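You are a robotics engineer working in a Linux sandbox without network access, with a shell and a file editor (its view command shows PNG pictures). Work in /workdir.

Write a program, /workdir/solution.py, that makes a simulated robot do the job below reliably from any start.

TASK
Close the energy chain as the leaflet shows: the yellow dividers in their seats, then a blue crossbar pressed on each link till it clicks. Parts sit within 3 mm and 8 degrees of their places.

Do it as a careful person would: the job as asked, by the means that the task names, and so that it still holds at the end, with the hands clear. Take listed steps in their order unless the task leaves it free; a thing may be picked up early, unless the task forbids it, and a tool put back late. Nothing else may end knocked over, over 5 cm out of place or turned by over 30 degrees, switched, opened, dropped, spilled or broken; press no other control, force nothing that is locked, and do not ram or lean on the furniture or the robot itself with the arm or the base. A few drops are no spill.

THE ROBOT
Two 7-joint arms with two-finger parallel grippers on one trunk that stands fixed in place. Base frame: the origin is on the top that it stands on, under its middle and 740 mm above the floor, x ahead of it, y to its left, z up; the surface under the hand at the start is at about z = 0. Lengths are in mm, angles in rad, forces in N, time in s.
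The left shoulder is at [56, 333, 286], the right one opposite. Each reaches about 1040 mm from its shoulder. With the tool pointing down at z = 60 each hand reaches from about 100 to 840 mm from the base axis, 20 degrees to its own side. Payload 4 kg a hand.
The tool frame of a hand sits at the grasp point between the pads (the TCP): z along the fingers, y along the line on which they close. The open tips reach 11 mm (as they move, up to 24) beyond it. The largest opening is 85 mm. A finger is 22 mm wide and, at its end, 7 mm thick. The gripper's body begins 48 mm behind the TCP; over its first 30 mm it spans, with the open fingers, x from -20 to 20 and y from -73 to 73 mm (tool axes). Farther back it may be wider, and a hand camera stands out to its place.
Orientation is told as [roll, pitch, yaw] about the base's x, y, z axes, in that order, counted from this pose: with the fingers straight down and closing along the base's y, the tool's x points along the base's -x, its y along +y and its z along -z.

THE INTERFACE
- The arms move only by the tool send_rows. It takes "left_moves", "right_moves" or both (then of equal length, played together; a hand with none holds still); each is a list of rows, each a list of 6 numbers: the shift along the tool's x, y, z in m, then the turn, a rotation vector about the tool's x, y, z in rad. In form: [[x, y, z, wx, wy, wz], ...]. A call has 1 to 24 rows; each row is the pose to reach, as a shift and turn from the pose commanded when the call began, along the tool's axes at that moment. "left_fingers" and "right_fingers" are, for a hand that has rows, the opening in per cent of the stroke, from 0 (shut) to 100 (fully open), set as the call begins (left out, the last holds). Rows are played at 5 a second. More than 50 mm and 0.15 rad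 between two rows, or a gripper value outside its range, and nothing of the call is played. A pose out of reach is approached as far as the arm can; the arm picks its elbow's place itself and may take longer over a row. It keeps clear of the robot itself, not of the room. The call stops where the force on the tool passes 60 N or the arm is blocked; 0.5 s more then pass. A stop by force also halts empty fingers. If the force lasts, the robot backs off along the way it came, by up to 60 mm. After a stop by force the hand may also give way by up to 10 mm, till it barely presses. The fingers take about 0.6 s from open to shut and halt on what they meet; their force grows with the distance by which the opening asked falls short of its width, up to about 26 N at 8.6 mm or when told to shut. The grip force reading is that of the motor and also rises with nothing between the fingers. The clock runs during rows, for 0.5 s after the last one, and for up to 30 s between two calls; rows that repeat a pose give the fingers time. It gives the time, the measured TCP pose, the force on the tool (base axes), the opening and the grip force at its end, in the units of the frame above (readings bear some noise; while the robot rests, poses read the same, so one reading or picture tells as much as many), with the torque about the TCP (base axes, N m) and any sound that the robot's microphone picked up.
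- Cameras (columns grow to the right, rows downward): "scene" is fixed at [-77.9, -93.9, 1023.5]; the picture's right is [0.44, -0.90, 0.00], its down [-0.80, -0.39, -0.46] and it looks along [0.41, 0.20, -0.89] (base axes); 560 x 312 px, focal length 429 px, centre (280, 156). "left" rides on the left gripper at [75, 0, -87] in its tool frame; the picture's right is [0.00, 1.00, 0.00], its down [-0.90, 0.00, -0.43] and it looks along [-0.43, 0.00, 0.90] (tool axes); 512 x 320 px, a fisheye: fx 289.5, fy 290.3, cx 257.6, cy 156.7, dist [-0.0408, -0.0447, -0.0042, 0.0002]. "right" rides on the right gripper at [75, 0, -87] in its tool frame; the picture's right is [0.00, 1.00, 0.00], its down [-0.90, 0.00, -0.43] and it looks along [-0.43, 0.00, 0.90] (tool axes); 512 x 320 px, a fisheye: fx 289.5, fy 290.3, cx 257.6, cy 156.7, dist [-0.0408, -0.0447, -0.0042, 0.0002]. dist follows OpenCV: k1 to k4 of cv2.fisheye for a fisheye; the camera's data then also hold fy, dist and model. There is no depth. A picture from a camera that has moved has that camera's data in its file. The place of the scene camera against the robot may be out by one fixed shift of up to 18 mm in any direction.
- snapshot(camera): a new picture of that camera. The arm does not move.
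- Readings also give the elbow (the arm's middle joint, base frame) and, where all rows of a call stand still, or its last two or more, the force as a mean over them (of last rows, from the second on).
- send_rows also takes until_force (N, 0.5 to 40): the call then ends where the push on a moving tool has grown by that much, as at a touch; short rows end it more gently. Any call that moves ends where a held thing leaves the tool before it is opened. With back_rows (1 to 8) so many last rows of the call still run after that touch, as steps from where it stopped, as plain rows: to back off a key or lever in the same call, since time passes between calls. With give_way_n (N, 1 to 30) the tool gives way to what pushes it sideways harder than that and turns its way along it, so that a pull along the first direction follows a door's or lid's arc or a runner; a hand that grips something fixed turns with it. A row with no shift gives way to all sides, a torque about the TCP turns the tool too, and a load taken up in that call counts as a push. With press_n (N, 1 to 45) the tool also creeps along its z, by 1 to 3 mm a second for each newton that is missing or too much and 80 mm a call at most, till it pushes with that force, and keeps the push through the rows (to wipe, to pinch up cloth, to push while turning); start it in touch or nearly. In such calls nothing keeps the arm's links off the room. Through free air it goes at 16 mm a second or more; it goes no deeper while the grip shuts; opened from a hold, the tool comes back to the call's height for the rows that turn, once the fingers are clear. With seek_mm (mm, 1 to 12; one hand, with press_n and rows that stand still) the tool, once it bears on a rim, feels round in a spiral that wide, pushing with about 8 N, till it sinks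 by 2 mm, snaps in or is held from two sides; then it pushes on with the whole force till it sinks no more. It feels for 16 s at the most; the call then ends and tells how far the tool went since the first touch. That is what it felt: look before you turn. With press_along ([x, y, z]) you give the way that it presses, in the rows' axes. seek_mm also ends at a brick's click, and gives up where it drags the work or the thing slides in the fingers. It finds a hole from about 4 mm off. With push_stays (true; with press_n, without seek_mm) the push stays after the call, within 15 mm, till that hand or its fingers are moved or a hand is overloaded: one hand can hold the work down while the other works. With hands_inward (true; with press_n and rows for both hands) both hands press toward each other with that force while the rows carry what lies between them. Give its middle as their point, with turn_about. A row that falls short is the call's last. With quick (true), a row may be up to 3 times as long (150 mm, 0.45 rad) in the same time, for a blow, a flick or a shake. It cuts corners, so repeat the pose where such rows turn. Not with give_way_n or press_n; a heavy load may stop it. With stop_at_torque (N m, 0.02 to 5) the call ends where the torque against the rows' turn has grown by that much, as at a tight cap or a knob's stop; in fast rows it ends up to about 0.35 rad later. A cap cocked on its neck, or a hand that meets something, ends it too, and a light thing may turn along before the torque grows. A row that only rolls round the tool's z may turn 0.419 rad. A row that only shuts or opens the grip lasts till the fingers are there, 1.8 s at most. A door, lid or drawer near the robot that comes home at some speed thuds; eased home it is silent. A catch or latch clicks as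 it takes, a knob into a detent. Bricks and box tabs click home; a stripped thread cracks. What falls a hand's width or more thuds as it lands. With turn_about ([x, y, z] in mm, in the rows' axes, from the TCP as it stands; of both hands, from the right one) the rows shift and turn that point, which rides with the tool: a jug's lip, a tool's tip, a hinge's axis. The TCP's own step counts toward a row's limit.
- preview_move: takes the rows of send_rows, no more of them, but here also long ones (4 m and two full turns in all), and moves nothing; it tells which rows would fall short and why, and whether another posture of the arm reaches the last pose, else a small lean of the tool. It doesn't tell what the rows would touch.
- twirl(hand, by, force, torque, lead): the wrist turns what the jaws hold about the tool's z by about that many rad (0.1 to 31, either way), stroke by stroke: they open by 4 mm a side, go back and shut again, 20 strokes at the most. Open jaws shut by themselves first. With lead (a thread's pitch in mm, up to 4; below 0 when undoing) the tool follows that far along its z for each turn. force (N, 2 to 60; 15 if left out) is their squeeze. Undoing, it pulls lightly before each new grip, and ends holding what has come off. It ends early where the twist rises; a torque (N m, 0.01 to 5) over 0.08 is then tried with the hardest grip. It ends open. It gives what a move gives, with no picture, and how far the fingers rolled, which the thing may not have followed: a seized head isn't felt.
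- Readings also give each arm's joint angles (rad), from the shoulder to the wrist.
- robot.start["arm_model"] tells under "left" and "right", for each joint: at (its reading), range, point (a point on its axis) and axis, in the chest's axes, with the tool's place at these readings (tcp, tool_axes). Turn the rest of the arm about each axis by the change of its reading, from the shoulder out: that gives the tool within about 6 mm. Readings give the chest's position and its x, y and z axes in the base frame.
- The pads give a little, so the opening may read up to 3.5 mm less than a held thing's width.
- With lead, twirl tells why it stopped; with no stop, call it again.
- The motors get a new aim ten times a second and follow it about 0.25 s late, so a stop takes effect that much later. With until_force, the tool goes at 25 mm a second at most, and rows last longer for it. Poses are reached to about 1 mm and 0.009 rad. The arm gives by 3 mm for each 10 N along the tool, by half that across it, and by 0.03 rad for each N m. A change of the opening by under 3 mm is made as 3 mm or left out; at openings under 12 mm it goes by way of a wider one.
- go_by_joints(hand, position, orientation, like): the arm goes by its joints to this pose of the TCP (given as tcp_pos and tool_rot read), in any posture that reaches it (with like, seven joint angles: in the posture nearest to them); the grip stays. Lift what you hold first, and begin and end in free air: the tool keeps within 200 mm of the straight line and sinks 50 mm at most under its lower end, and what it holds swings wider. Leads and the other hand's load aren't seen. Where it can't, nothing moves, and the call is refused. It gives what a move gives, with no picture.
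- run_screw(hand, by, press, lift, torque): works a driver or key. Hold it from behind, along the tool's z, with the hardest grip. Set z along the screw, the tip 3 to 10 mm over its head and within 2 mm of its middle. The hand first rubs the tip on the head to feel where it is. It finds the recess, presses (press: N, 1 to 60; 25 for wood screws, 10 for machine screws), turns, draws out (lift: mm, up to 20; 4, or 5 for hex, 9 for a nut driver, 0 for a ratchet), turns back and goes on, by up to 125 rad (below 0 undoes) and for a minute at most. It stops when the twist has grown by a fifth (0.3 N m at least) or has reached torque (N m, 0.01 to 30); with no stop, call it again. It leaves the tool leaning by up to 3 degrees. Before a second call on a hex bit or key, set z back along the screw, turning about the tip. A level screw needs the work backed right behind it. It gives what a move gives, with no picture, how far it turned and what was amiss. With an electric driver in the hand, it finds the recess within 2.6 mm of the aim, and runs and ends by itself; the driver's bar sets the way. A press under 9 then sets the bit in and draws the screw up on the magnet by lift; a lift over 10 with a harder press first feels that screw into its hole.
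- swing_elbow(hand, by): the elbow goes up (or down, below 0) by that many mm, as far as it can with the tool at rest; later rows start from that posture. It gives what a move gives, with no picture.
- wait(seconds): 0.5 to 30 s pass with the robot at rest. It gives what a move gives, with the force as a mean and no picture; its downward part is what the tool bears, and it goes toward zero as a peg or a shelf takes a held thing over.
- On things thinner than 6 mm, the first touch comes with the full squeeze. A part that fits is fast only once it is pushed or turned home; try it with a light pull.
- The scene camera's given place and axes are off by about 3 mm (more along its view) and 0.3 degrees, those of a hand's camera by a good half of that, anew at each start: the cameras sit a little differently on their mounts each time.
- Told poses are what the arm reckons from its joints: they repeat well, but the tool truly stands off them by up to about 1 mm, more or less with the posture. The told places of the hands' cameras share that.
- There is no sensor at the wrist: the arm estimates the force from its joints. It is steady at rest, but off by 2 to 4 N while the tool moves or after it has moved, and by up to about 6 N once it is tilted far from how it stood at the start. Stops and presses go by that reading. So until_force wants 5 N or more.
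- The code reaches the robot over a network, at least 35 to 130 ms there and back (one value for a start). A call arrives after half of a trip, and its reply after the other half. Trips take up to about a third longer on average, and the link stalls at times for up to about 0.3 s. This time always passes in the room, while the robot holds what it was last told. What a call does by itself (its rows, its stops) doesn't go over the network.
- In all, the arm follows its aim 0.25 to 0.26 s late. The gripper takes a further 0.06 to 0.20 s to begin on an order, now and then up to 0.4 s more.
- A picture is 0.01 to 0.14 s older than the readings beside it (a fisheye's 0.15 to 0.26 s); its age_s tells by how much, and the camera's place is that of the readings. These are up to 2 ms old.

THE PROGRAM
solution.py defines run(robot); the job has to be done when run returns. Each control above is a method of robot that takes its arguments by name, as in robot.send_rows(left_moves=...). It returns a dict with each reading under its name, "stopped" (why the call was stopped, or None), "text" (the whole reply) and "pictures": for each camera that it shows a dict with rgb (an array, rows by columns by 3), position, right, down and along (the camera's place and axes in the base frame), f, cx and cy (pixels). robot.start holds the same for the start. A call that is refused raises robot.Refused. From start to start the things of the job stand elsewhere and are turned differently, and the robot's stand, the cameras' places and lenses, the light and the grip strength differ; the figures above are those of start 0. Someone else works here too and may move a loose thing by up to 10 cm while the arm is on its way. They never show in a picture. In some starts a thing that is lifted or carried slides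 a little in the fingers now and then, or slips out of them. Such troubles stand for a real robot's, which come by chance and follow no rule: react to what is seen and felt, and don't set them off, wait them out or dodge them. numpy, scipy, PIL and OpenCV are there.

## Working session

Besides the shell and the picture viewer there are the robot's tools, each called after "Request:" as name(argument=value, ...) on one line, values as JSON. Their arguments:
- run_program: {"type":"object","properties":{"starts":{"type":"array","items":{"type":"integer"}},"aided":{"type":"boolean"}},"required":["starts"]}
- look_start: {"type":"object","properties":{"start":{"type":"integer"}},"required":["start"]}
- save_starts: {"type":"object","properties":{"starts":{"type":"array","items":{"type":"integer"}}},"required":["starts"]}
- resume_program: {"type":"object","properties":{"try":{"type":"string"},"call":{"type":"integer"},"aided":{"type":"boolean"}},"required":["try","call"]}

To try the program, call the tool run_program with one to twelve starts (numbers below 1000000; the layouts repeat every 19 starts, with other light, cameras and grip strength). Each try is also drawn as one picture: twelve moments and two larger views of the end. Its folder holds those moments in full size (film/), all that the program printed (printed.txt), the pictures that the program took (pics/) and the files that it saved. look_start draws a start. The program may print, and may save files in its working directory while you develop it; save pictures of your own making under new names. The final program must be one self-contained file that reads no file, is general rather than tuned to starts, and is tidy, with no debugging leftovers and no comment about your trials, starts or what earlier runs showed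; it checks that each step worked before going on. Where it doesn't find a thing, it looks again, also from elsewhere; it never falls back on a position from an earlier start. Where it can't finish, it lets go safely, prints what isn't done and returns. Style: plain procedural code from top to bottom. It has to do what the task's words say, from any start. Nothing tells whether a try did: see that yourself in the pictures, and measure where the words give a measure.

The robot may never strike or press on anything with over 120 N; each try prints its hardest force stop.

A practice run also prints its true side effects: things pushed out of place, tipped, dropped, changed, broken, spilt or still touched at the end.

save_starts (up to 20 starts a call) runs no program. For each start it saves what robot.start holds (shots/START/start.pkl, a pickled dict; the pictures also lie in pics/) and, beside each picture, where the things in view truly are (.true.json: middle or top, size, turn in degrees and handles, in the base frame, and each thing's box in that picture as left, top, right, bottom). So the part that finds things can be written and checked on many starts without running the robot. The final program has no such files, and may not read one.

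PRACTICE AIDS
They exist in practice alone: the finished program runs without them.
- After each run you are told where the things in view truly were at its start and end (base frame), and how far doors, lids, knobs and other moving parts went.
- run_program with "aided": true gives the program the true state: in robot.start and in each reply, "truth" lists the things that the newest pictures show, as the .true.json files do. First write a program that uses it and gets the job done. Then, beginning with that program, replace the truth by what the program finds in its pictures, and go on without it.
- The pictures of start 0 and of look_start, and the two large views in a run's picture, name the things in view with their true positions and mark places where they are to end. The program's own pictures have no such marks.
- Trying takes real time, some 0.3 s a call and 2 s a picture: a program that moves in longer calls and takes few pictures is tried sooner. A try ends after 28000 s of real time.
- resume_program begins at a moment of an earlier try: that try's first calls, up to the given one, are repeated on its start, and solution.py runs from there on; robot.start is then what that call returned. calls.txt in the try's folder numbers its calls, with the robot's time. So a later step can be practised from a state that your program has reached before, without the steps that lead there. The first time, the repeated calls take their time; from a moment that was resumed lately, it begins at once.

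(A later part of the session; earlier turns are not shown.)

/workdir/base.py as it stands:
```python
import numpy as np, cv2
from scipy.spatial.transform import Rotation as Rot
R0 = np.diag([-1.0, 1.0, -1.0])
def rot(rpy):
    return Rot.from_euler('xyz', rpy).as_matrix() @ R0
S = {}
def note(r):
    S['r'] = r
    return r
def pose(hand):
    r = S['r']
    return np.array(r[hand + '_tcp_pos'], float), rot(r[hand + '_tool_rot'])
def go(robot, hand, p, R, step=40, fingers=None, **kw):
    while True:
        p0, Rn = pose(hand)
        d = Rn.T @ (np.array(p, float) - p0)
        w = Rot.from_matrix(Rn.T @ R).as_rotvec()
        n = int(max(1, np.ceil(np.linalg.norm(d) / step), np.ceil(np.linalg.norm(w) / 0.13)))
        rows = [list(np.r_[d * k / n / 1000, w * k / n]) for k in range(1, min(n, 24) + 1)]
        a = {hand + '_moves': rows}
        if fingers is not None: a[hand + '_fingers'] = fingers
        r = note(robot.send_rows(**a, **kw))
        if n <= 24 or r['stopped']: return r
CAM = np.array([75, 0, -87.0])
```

Request:
run_program(starts=[0], aided=true)

```text
start 0: the program ran to its end; ended at 22 s after 25 calls; force stops 0; side effects: none; picture: runs/003_start0/film.png
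truly, at the start (base frame, mm): chain divider middle [458.0, 351.0, 15.0], turned -22.0 degrees; chain divider middle [294.0, -155.0, 15.0], turned -103.0 degrees; chain divider middle [198.0, 303.0, 15.0], turned 158.0 degrees; chain divider middle [564.0, -154.0, 15.0], turned 70.0 degrees; chain divider middle [224.0, 376.0, 15.0], turned -116.0 degrees; chain divider middle [512.0, -143.0, 15.0], turned -134.0 degrees; crossbar middle [119.0, 212.0, 8.0], turned -68.0 degrees; crossbar middle [445.0, 204.0, 8.0], turned -78.0 degrees; crossbar middle [420.0, 32.0, 8.0], turned -159.0 degrees; crossbar middle [149.0, 58.0, 8.0], turned -90.0 degrees; crossbar middle [167.0, 117.0, 8.0], turned 60.0 degrees; crossbar middle [421.0, -104.0, 8.0], turned -17.0 degrees; cone dish middle [375.0, 526.0, 11.0], turned -90.0 degrees; energy chain leaflet middle [629.0, 105.0, 133.0], turned -90.0 degrees; cone dish middle [510.0, 526.0, 11.0], turned -90.0 degrees; tension spring middle [380.0, -255.0, 12.0], turned -90.0 degrees
truly, at the end (base frame, mm): chain divider middle [458.0, 351.0, 15.0], turned -22.0 degrees; chain divider middle [294.0, -155.0, 15.0], turned -103.0 degrees; chain divider middle [198.0, 303.0, 15.0], turned 158.0 degrees; chain divider middle [564.0, -154.0, 15.0], turned 70.0 degrees; chain divider middle [224.0, 376.0, 15.0], turned -116.0 degrees; chain divider middle [512.0, -143.0, 15.0], turned -134.0 degrees; crossbar middle [119.0, 212.0, 8.0], turned -68.0 degrees; crossbar middle [445.0, 204.0, 8.0], turned -78.0 degrees; crossbar middle [420.0, 32.0, 8.0], turned -159.0 degrees; crossbar middle [149.0, 58.0, 8.0], turned -90.0 degrees; crossbar middle [167.0, 117.0, 8.0], turned 60.0 degrees; crossbar middle [421.0, -104.0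, 8.0], turned -17.0 degrees; energy chain leaflet middle [629.0, 105.0, 133.0], turned -90.0 degrees; cone dish middle [375.0, 526.0, 11.0], turned -90.0 degrees; cone dish middle [510.0, 526.0, 11.0], turned -90.0 degrees; thumb nut middle [475.0, 633.0, 10.0], turned -90.0 degrees
ow: [222.8, -45.1, 549.0]
right joints allow a turn about the tool's z of: [5.585, -1.571]
chest position: [0.1, 0.1, 285.8]
chest axes: [[1.0, 0.0, 0.0], [0.0, 1.0, 0.0], [0.0, 0.0, 1.0]] []
taken
t: 18.8
left_tcp_pos: [431.8, 489.5, 297.3]
left_tool_rot: [0.0, -0.002, 0.0]
left_wrist_force: [-0.5, 0.2, -0.9]
left_torque: [-0.05, -0.25, 0.15]
left_gripper_width: 85.3
left_grip_force: 0.1
left_joint angles: [-1.251, 0.656, -1.478, 1.58, 0.654, 1.506, 2.89]
left_elbow: [128.0, 572.0, 623.1]
right_tcp_pos: [305.0, 119.8, 93.4]
right_tool_rot: [0.004, 0.002, 0.002]
right_wrist_force: [-0.4, 2.2, -0.2]
right_torque: [-0.37, 0.06, 0.3]
right_gripper_width: 85.3
right_grip_force: 0.1
right_joint angles: [0.965, 0.714, -0.168, 1.569, 0.14, 0.867, 1.96]
right_elbow: [220.9, -106.9, 605.1]
right joints allow a turn about the tool's z of: [5.934, -1.745]
chest position: [0.1, 0.1, 285.8]
chest axes: [[1.0, 0.0, 0.0], [0.0, 1.0, 0.0], [0.0, 0.0, 1.0]] []
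taken
t: 20.1
left_tcp_pos: [431.8, 489.5, 297.3]
left_tool_rot: [0.0, -0.002, 0.0]
left_wrist_force: [-0.5, 0.2, -0.9]
left_torque: [-0.05, -0.24, 0.15]
left_gripper_width: 85.3
left_grip_force: 0.1
left_joint angles: [-1.251, 0.656, -1.478, 1.58, 0.654, 1.506, 2.89]
left_elbow: [128.2, 572.9, 622.8]
right_tcp_pos: [304.7, 19.5, 93.1]
right_tool_rot: [-0.002, -0.003, 0.003]
right_wrist_force: [-0.8, 2.6, 0.9]
right_torque: [-0.36, -0.2, 0.12]
right_gripper_width: 85.3
right_grip_force: 0.1
right_joint angles: [0.824, 0.571, -0.194, 1.874, 0.168, 0.709, 2.03]
right_elbow: [217.8, -167.2, 639.9]
right joints allow a turn about the tool's z of: [6.283, -1.92]
chest position: [0.1, 0.1, 285.8]
chest axes: [[1.0, 0.0, 0.0], [0.0, 1.0, 0.0], [0.0, 0.0, 1.0]] []
taken
t: 21.6
left_tcp_pos: [431.8, 489.5, 297.4]
left_tool_rot: [0.0, -0.002, 0.0]
left_wrist_force: [-0.9, -0.1, -1.0]
left_torque: [0.03, -0.27, 0.12]
left_gripper_width: 85.3
left_grip_force: 0.1
left_joint angles: [-1.251, 0.656, -1.478, 1.58, 0.654, 1.504, 2.89]
left_elbow: [127.8, 571.9, 622.9]
right_tcp_pos: [325.6, 120.7, 71.2]
right_tool_rot: [0.0, 0.396, -0.002]
right_wrist_force: [-0.9, 0.5, 0.1]
right_torque: [-0.02, -0.23, 0.28]
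right_gripper_width: 85.3
right_grip_force: 0.2
right_joint angles: [0.703, 0.956, -0.319, 1.255, -0.058, 1.201, 2.243]
right_elbow: [325.0, -113.0, 530.0]
right joints allow a turn about the tool's z of: [5.934, -1.396]
chest position: [0.1, 0.1, 285.8]
chest axes: [[1.0, 0.0, 0.0], [0.0, 1.0, 0.0], [0.0, 0.0, 1.0]] []
taken
```

```bash
cd /workdir; ls runs/003_start0 runs/003_start0/pics; cat runs/003_start0/calls.txt | cut -c1-150 | head; cat > mont.py <<'EOF'
import sys
from PIL import Image, ImageDraw
def mont(files, out, cols=3, scale=1.0, crop=None):
    ims=[Image.open(f).convert('RGB') for f in files]
    if crop: ims=[i.crop(crop) for i in ims]
    w=max(i.size[0] for i in ims); h=max(i.size[1] for i in ims)
    w=int(w*scale);h=int(h*scale)
    rows=(len(ims)+cols-1)//cols
    M=Image.new('RGB',(cols*w,rows*h))
    for k,i in enumerate(ims):
        i=i.resize((int(i.size[0]*scale),int(i.size[1]*scale)),Image.LANCZOS)
        ImageDraw.Draw(i).text((3,3),files[k].split('/')[-1],fill=(255,0,255))
        M.paste(i,(k%cols*w,k//cols*h))
    M.save(out)
if __name__=='__main__':
    mont(sys.argv[4:],sys.argv[1],int(sys.argv[2]),float(sys.argv[3]))
EOF
F=$(ls runs/003_start0/pics/*right.png); echo $F; python3 mont.py v/a.png 3 1.0 $F
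```

```text
runs/003_start0:
calls.txt
film
film.png
pics
printed.txt
solution.py

runs/003_start0/pics:
000_left.json
000_left.png
000_right.json
000_right.png
000_scene.json
000_scene.png
003_right.json
003_right.png
006_right.json
006_right.png
008_right.json
008_right.png
010_right.json
010_right.png
012_right.json
012_right.png
015_right.json
015_right.png
017_right.json
017_right.png
019_right.json
019_right.png
022_right.json
022_right.png
024_right.json
024_right.png
026_right.json
026_right.png
028_right.json
028_right.png
1 2.1 s send_rows
2 3.9 s send_rows
3 4.0 s snapshot
4 5.5 s send_rows
5 5.5 s snapshot
6 7.1 s send_rows
7 7.2 s snapshot
8 8.7 s send_rows
9 8.8 s snapshot
10 10.2 s send_rows
runs/003_start0/pics/000_right.png runs/003_start0/pics/003_right.png runs/003_start0/pics/006_right.png runs/003_start0/pics/008_right.png runs/003_start0/pics/010_right.png runs/003_start0/pics/012_right.png runs/003_start0/pics/015_right.png runs/003_start0/pics/017_right.png runs/003_start0/pics/019_right.png runs/003_start0/pics/022_right.png runs/003_start0/pics/024_right.png runs/003_start0/pics/026_right.png runs/003_start0/pics/028_right.png
```

View /workdir/v/a.png

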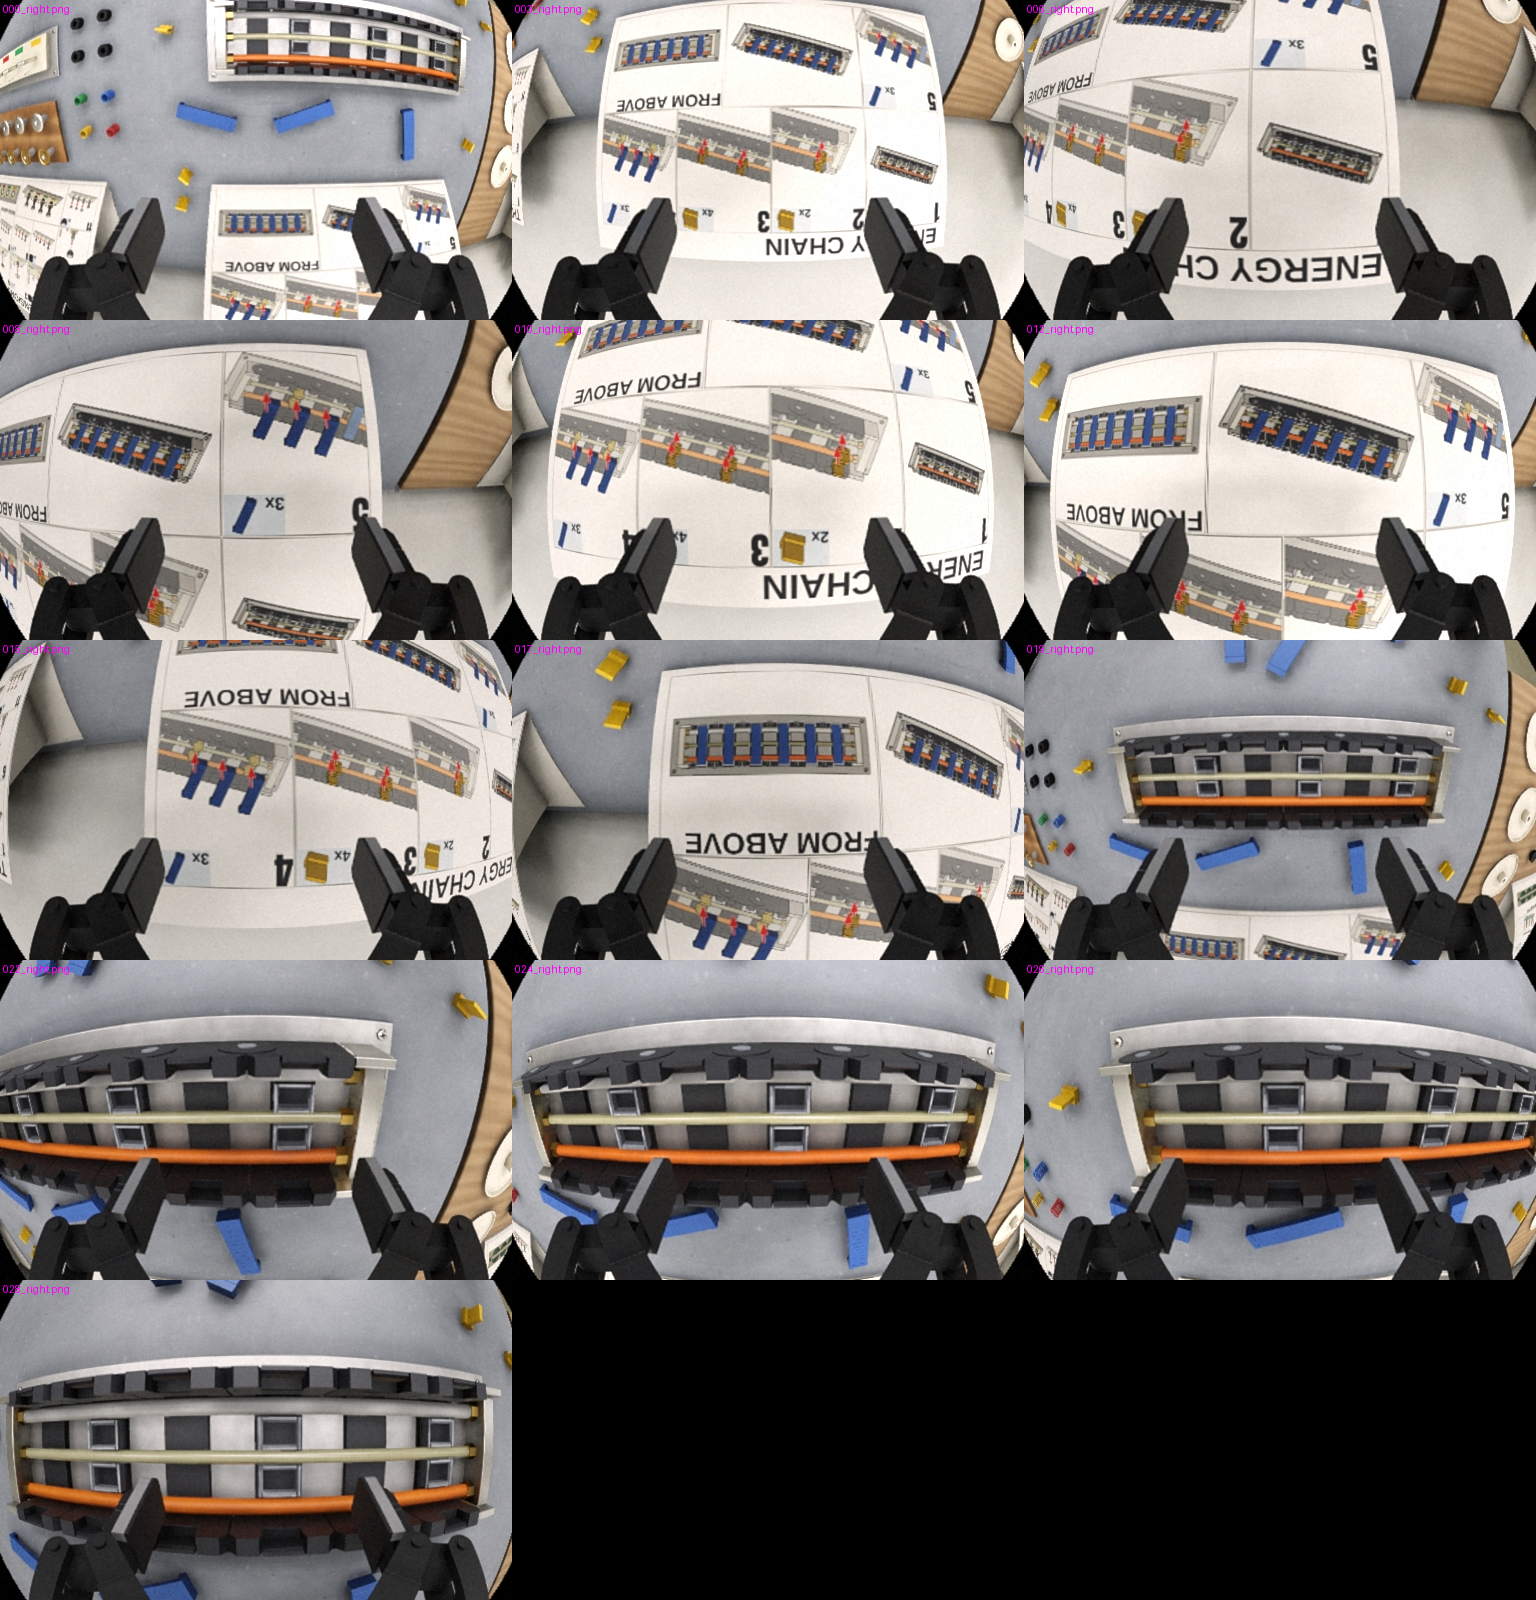

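```bash
cd /workdir; python3 -c "
from PIL import Image
P='runs/003_start0/pics/'
a=Image.open(P+'010_right.png').rotate(180).crop((20,40,490,270)).resize((1410,690),Image.LANCZOS)
b=Image.open(P+'012_right.png').rotate(180).crop((20,100,490,290)).resize((1410,570),Image.LANCZOS)
M=Image.new('RGB',(1410,1260));M.paste(a,(0,0));M.paste(b,(0,690));M.save('v/a.png')
a=Image.open(P+'028_right.png').crop((0,50,512,300)).resize((1536,750),Image.LANCZOS)
b=Image.open(P+'024_right.png').crop((0,40,512,270)).resize((1536,690),Image.LANCZOS)
M=Image.new('RGB',(1536,1440));M.paste(a,(0,0));M.paste(b,(0,750));M.save('v/b.png')
"
```

```text
(no output)
```

View /workdir/v/a.png

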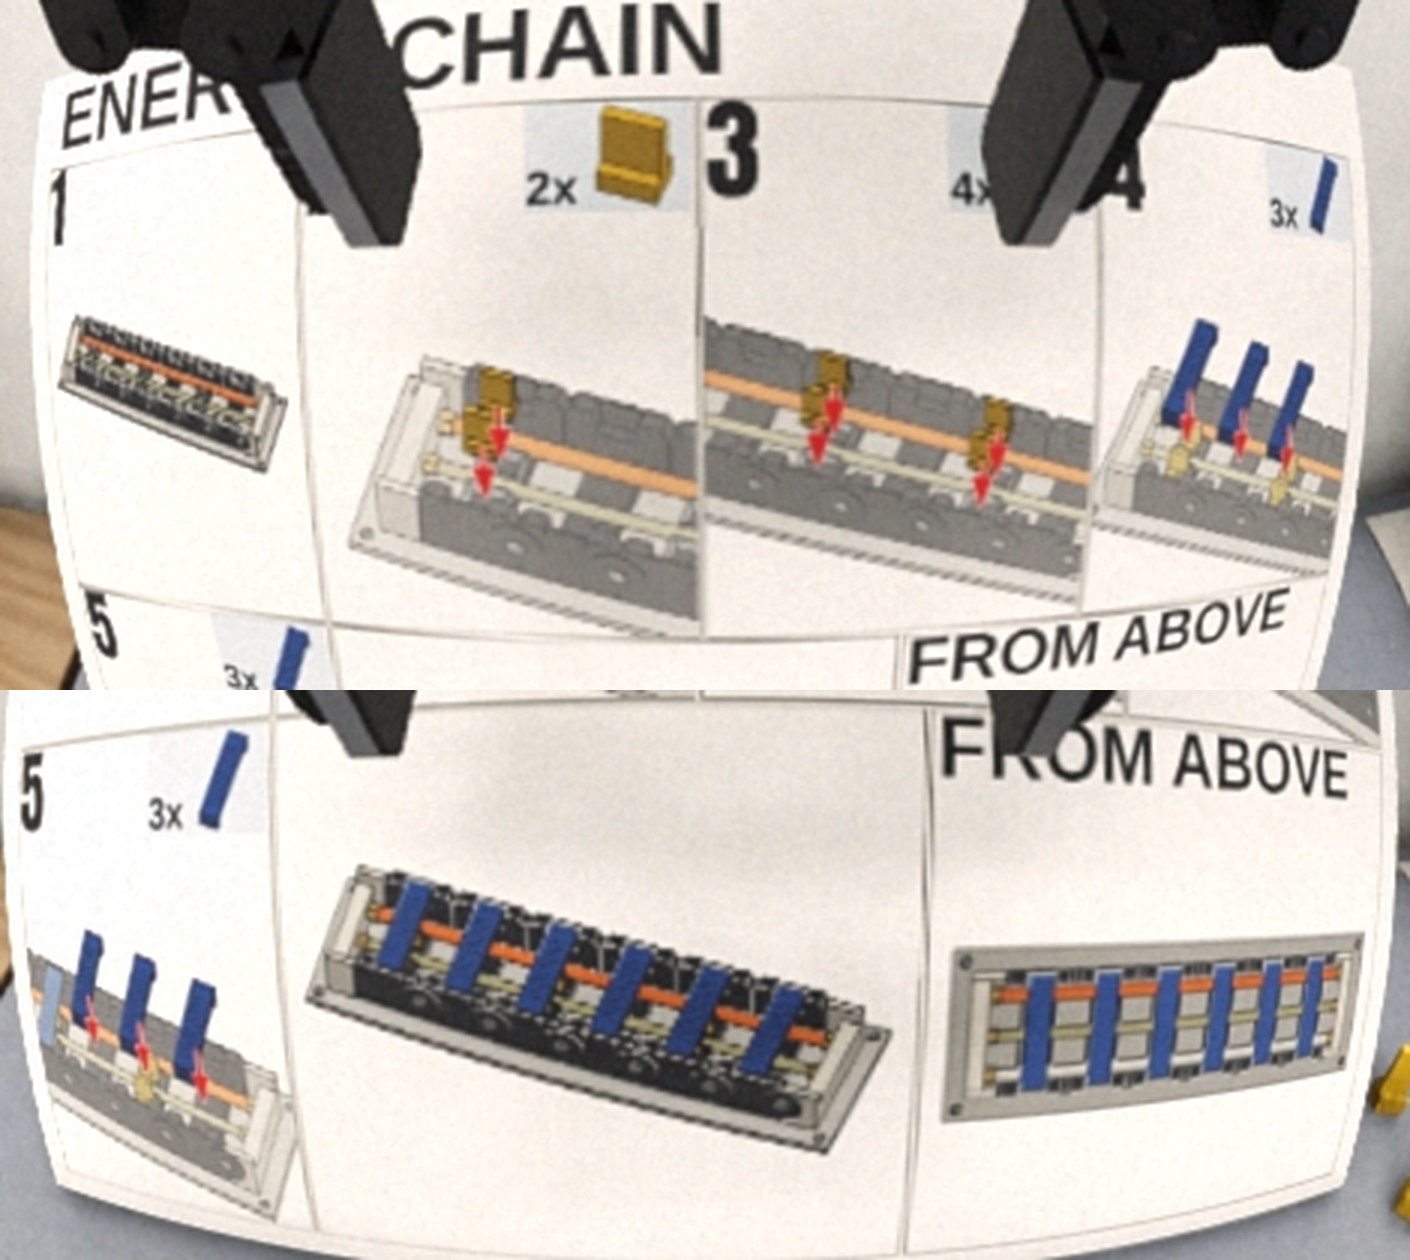

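View /workdir/v/b.png

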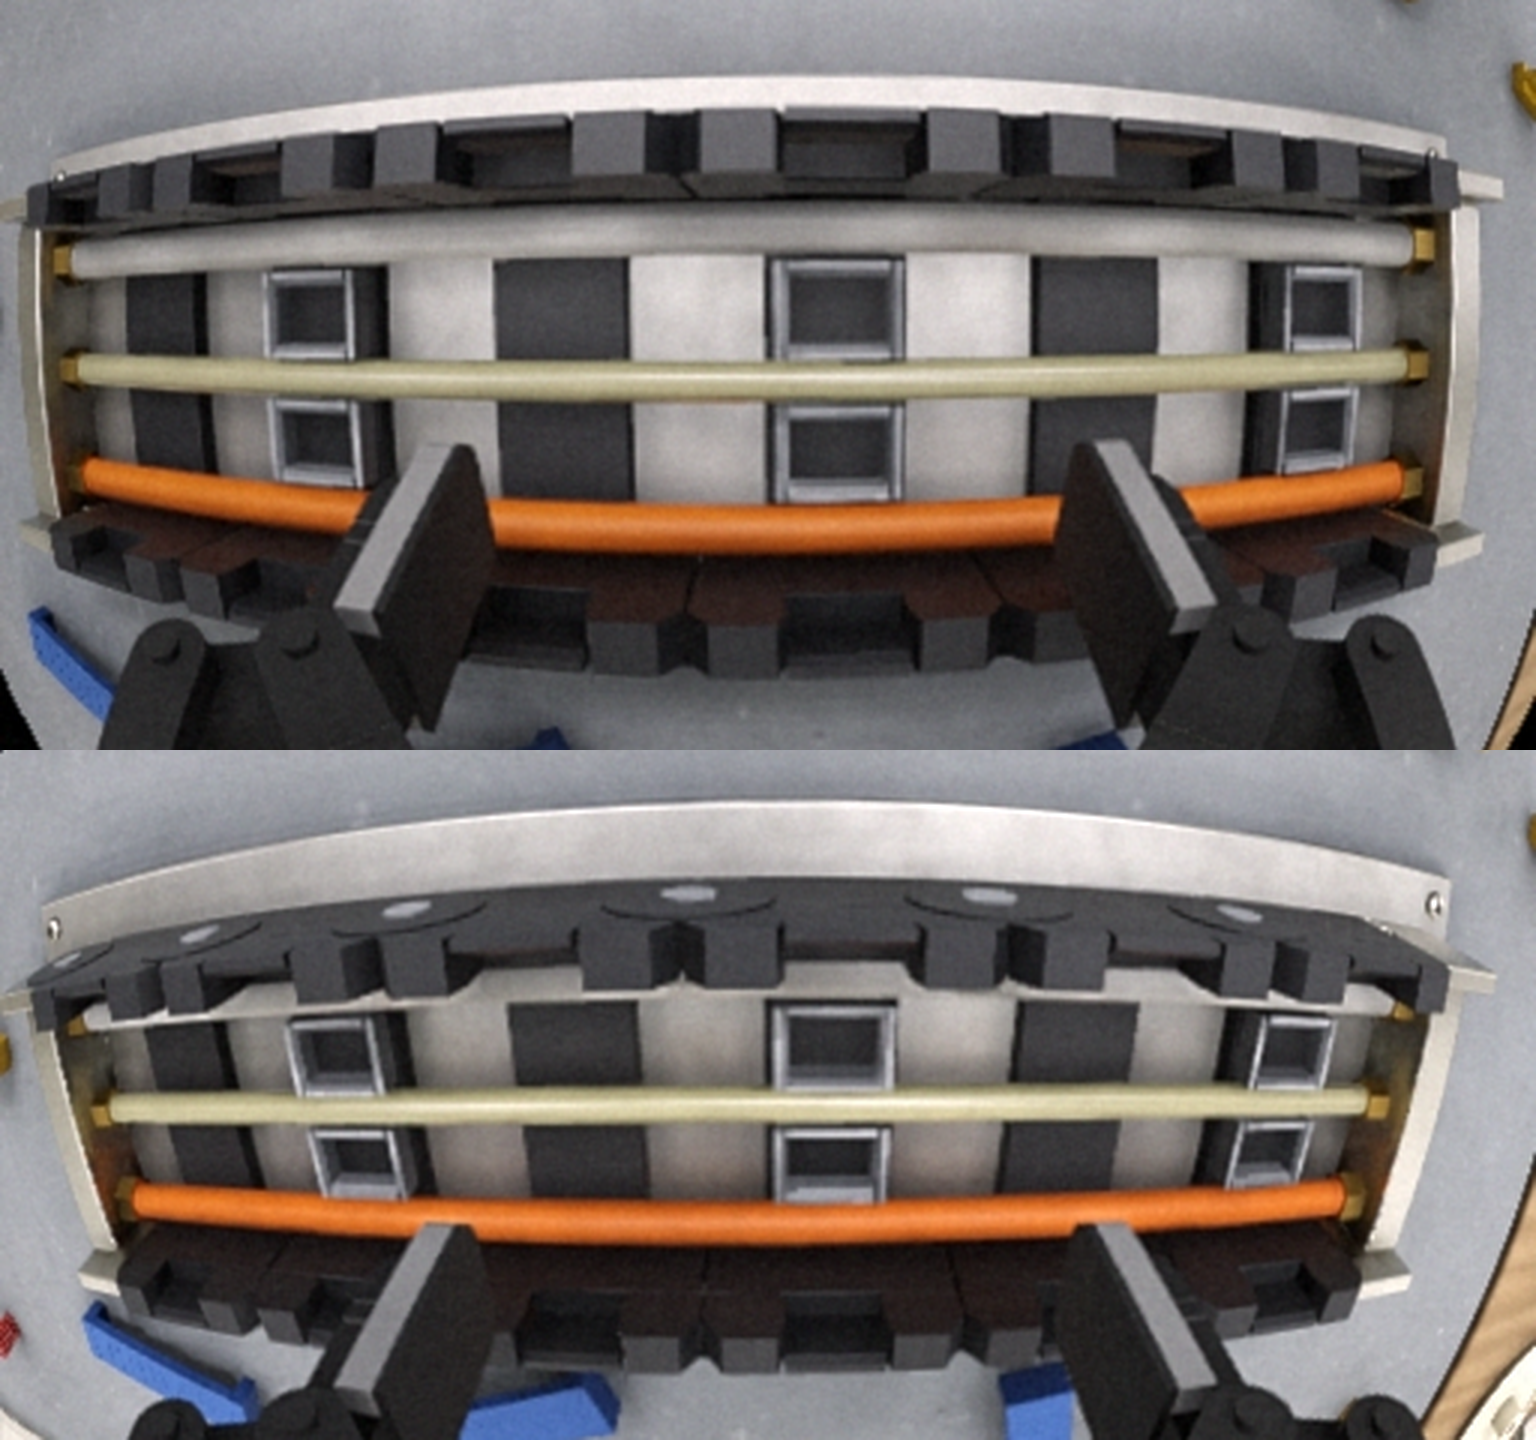

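View /workdir/runs/003_start0/film.png

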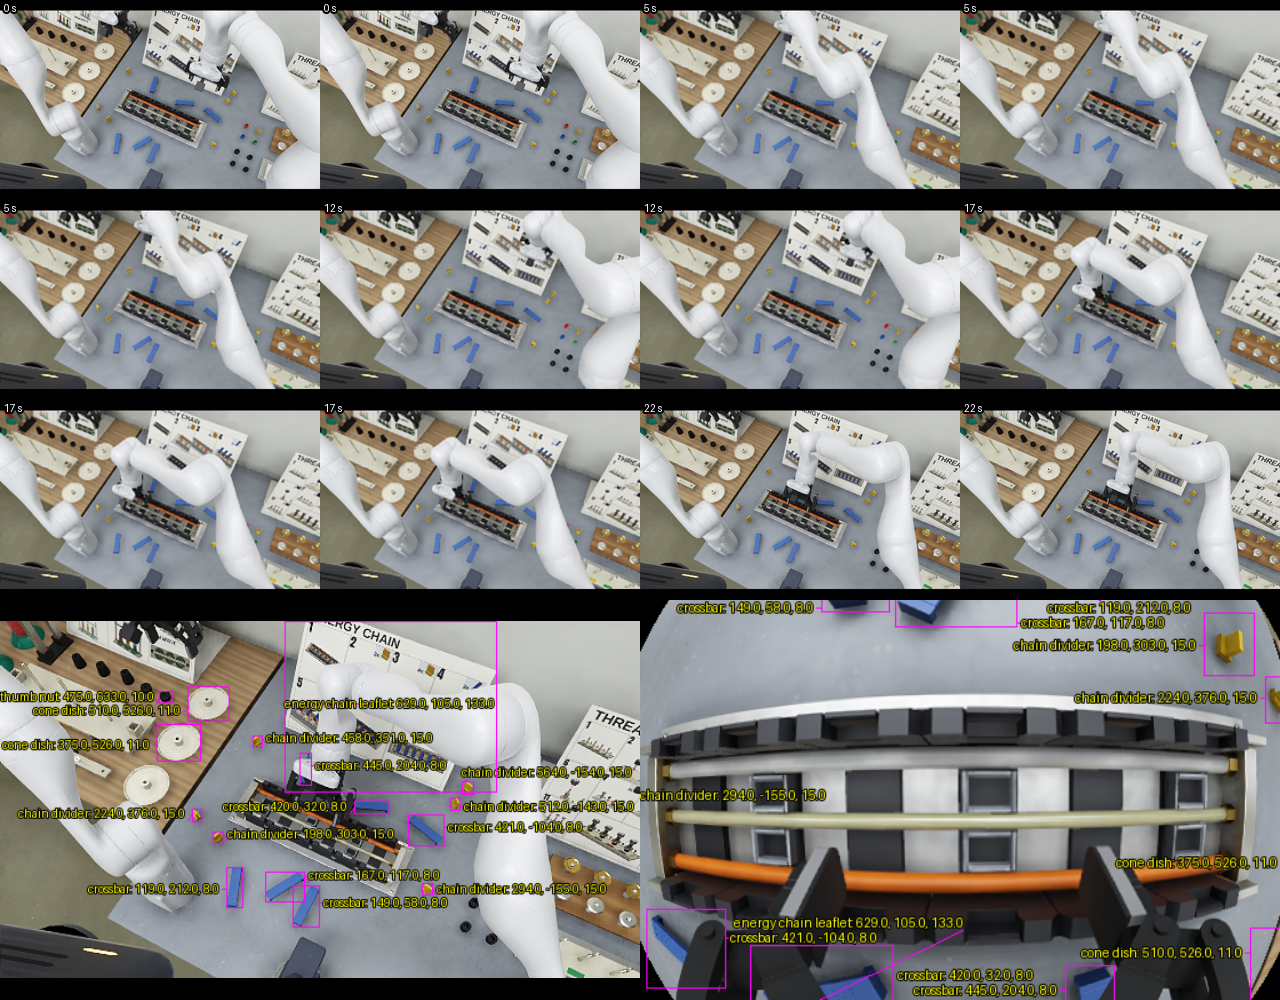

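```bash
cd /workdir; ls -la runs/003_start0/film; python3 -c "
from PIL import Image; import glob
for f in sorted(glob.glob('runs/003_start0/film/*.png')): print(f, Image.open(f).size)"; cat runs/003_start0/pics/024_right.json; grep -n -i -E "truth|sound|micro" runs/003_start0/printed.txt | head
```

```text
total 3380
drwxr-xr-x 2 agent agent   4096 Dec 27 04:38 .
drwxr-xr-x 4 agent agent   4096 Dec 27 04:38 ..
-rw-r--r-- 1 agent agent 317973 Jan  1  1970 00_0s.png
-rw-r--r-- 1 agent agent 317973 Jan  1  1970 01_0s.png
-rw-r--r-- 1 agent agent 272557 Jan  1  1970 02_5s.png
-rw-r--r-- 1 agent agent 272557 Jan  1  1970 03_5s.png
-rw-r--r-- 1 agent agent 272557 Jan  1  1970 04_5s.png
-rw-r--r-- 1 agent agent 262553 Jan  1  1970 05_12s.png
-rw-r--r-- 1 agent agent 262553 Jan  1  1970 06_12s.png
-rw-r--r-- 1 agent agent 269952 Jan  1  1970 07_17s.png
-rw-r--r-- 1 agent agent 269952 Jan  1  1970 08_17s.png
-rw-r--r-- 1 agent agent 269952 Jan  1  1970 09_17s.png
-rw-r--r-- 1 agent agent 320770 Jan  1  1970 10_22s.png
-rw-r--r-- 1 agent agent 320770 Jan  1  1970 11_22s.png
runs/003_start0/film/00_0s.png (640, 400)
runs/003_start0/film/01_0s.png (640, 400)
runs/003_start0/film/02_5s.png (640, 400)
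runs/003_start0/film/03_5s.png (640, 400)
runs/003_start0/film/04_5s.png (640, 400)
runs/003_start0/film/05_12s.png (640, 400)
runs/003_start0/film/06_12s.png (640, 400)
runs/003_start0/film/07_17s.png (640, 400)
runs/003_start0/film/08_17s.png (640, 400)
runs/003_start0/film/09_17s.png (640, 400)
runs/003_start0/film/10_22s.png (640, 400)
runs/003_start0/film/11_22s.png (640, 400)
{"position": [229.6, 120.0, 180.0], "right": [-0.0019, 1.0, 0.0037], "down": [0.9032, 0.0001, 0.4292], "along": [0.4292, 0.0041, -0.9032], "f": 289.5, "cx": 257.6, "cy": 156.7, "fy": 290.3, "dist": [-0.0408, -0.0447, -0.0042, 0.0002], "model": "fisheye", "age_s": 0.205}
```

```bash
cd /workdir; cat base.py > solution.py; cat >> solution.py <<'EOF'
def run(robot):
    import pickle
    note(robot.start)
    h='right'
    shots=[]
    def look(target, dist, elev, yaw):
        # elev: camera lean from straight down
        R = rot([0, 0.445 - elev, yaw])
        along = R @ np.array([-0.43, 0, 0.903])
        c = np.array(target) - dist * along
        p = c - R @ CAM
        p0, _ = pose(h)
        go(robot, h, [p0[0], p0[1], max(p0[2],130)], pose(h)[1])
        go(robot, h, [p[0], p[1], max(p[2],130)], R)
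        r = go(robot, h, p, R)
        robot.wait(seconds=0.5)
        r2 = robot.snapshot(camera=h)
        print(len(shots), np.round(p), r['right_tcp_pos'], r['right_tool_rot'], r['stopped'], [k for k in r2 if k!='text'])
        shots.append((r2['pictures'][h], r['right_tcp_pos'], r['right_tool_rot']))
    note(robot.send_rows(left_moves=[[0,0.04*k,0,0,0,0] for k in range(1,6)]))
    for yaw in (0, -1.57, -3.14):
        for y in (220, 110, 0):
            look([305, y, 30], 165, 0.0, yaw)
        for y in (220, 110, 0):
            look([305, y, 30], 185, 0.6, yaw)
    look([305, 110, 30], 300, 0.0, -3.14)
    look([305, 110, 30], 300, 0.0, -1.57)
    look([305, 110, 30], 300, 0.0, 0)
    for yaw in (0.0, -0.8, -1.6):
        look([294, -155, 15], 150, 0.7, yaw)
    look([294, -155, 15], 130, 0.0, -0.23)
    for yaw in (1.2, 0.4, -0.3):
        look([421, -104, 8], 160, 0.75, yaw)
    look([421, -104, 8], 140, 0.0, -0.3)
    pickle.dump(shots, open('shots.pkl','wb'))
EOF
```

```text
(no output)
```

Request:
run_program(starts=[0])

```text
start 0: the program ran to its end; ended at 153 s after 146 calls; force stops 0; side effects: none; picture: runs/004_start0/film.png
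truly, at the start (base frame, mm): chain divider middle [458.0, 351.0, 15.0], turned -22.0 degrees; chain divider middle [294.0, -155.0, 15.0], turned -103.0 degrees; chain divider middle [198.0, 303.0, 15.0], turned 158.0 degrees; chain divider middle [564.0, -154.0, 15.0], turned 70.0 degrees; chain divider middle [224.0, 376.0, 15.0], turned -116.0 degrees; chain divider middle [512.0, -143.0, 15.0], turned -134.0 degrees; crossbar middle [119.0, 212.0, 8.0], turned -68.0 degrees; crossbar middle [445.0, 204.0, 8.0], turned -78.0 degrees; crossbar middle [420.0, 32.0, 8.0], turned -159.0 degrees; crossbar middle [149.0, 58.0, 8.0], turned -90.0 degrees; crossbar middle [167.0, 117.0, 8.0], turned 60.0 degrees; crossbar middle [421.0, -104.0, 8.0], turned -17.0 degrees; cone dish middle [375.0, 526.0, 11.0], turned -90.0 degrees; energy chain leaflet middle [629.0, 105.0, 133.0], turned -90.0 degrees; cone dish middle [510.0, 526.0, 11.0], turned -90.0 degrees; tension spring middle [380.0, -255.0, 12.0], turned -90.0 degrees
truly, at the end (base frame, mm): chain divider middle [458.0, 351.0, 15.0], turned -22.0 degrees; chain divider middle [294.0, -155.0, 15.0], turned -103.0 degrees; chain divider middle [198.0, 303.0, 15.0], turned 158.0 degrees; chain divider middle [564.0, -154.0, 15.0], turned 70.0 degrees; chain divider middle [224.0, 376.0, 15.0], turned -116.0 degrees; chain divider middle [512.0, -143.0, 15.0], turned -134.0 degrees; crossbar middle [119.0, 212.0, 8.0], turned -68.0 degrees; crossbar middle [445.0, 204.0, 8.0], turned -78.0 degrees; crossbar middle [420.0, 32.0, 8.0], turned -159.0 degrees; crossbar middle [149.0, 58.0, 8.0], turned -90.0 degrees; crossbar middle [167.0, 117.0, 8.0], turned 60.0 degrees; crossbar middle [421.0, -104.0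, 8.0], turned -17.0 degrees; tension spring middle [435.0, -255.0, 12.0], turned -90.0 degrees; tension spring middle [380.0, -255.0, 12.0], turned -90.0 degrees; tension spring middle [435.0, -310.0, 12.0], turned -90.0 degrees; spacer bush middle [310.0, -255.0, 8.0], turned -90.0 degrees
 'taken', 'pictures']
5 [288.   0. 108.] [287.8, -0.8, 107.9] [-0.002, -0.155, 0.003] None ['stopped', 'taken', 'pictures']
6 [305. 190.  84.] [305.5, 189.4, 85.1] [0.0, 0.443, -1.569] None ['stopped', 'taken', 'pictures']
7 [305.  80.  84.] [305.1, 79.2, 83.9] [0.0, 0.443, -1.569] None ['stopped', 'taken', 'pictures']
8 [305. -30.  84.] [304.8, -30.6, 84.2] [-0.002, 0.443, -1.567] None ['stopped', 'taken', 'pictures']
9 [305. 237. 108.] [305.3, 236.7, 107.8] [-0.001, -0.15, -1.569] None ['stopped', 'taken', 'pictures']
10 [305. 127. 108.] [305.8, 126.7, 107.8] [0.0, -0.157, -1.571] None ['stopped', 'taken', 'pictures']
11 [305.  17. 108.] [305.5, 17.2, 108.5] [-0.003, -0.161, -1.58] None ['stopped', 'taken', 'pictures']
12 [275. 220.  84.] [274.9, 220.2, 84.1] [0.005, 0.445, -3.137] None ['stopped', 'taken', 'pictures']
13 [275. 110.  84.] [275.2, 110.0, 83.9] [0.003, 0.445, 3.138] None ['stopped', 'taken', 'pictures']
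14 [275.  -0.  84.] [275.9, 0.1, 83.8] [0.005, 0.454, 3.14] None ['stopped', 'taken', 'pictures']
15 [322. 220. 108.] [321.6, 220.0, 108.6] [-0.005, -0.154, -3.14] None ['stopped', 'taken', 'pictures']
16 [322. 110. 108.] [322.7, 110.9, 108.0] [0.009, -0.159, -3.133] None ['stopped', 'taken', 'pictures']
17 [322.   0. 108.] [321.8, 0.2, 107.5] [0.005, -0.155, -3.136] None ['stopped', 'taken', 'pictures']
18 [275. 110. 219.] [274.5, 110.1, 219.9] [0.0, 0.445, -3.142] None ['stopped', 'taken', 'pictures']
19 [305.  80. 219.] [305.3, 79.9, 219.1] [-0.003, 0.438, -1.572] None ['stopped', 'taken', 'pictures']
20 [335. 110. 219.] [335.4, 110.1, 219.6] [-0.002, 0.448, -0.003] None ['stopped', 'taken', 'pictures']
21 [ 292. -155.   65.] [291.7, -154.7, 64.5] [0.002, -0.256, 0.002] None ['stopped', 'taken', 'pictures']
22 [ 293. -154.   65.] [292.5, -153.0, 64.2] [0.002, -0.255, -0.799] None ['stopped', 'taken', 'pictures']
23 [ 294. -153.   65.] [293.2, -153.5, 63.8] [-0.005, -0.256, -1.599] None ['stopped', 'taken', 'pictures']
24 [ 324. -162.   34.] [322.6, -161.4, 33.8] [-0.002, 0.447, -0.225] None ['stopped', 'taken', 'pictures']
25 [ 417. -115.   65.] [415.9, -113.9, 64.9] [0.007, -0.304, 1.199] None ['stopped', 'taken', 'pictures']
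26 [ 411. -108.   65.] [410.7, -108.0, 63.8] [0.002, -0.306, 0.4] None ['stopped', 'taken', 'pictures']
27 [ 410. -101.   65.] [409.6, -100.0, 64.4] [0.002, -0.304, -0.3] None ['stopped', 'taken', 'pictures']
28 [ 450. -113.   37.] [450.5, -112.8, 36.3] [-0.002, 0.447, -0.302] None ['stopped', 'taken', 'pictures']
```

```bash
cd /workdir; ls runs/004_start0; python3 -c "
import pickle
from PIL import Image
import os
os.makedirs('d4',exist_ok=True)
sh=pickle.load(open('runs/004_start0/shots.pkl','rb'))
for i,s in enumerate(sh): Image.fromarray(s[0]['rgb']).save(f'd4/{i:02d}.png')
"; python3 mont.py v/a.png 3 1.0 d4/{01,04,06,07,09,10,13,16,18,19,20,11}.png; python3 -c "
from mont import mont
mont([f'd4/{i}.png' for i in range(21,29)],'v/b.png',3,2.2,(140,80,372,240))"
```

```text
calls.txt
film
film.png
pics
printed.txt
shots.pkl
solution.py
```

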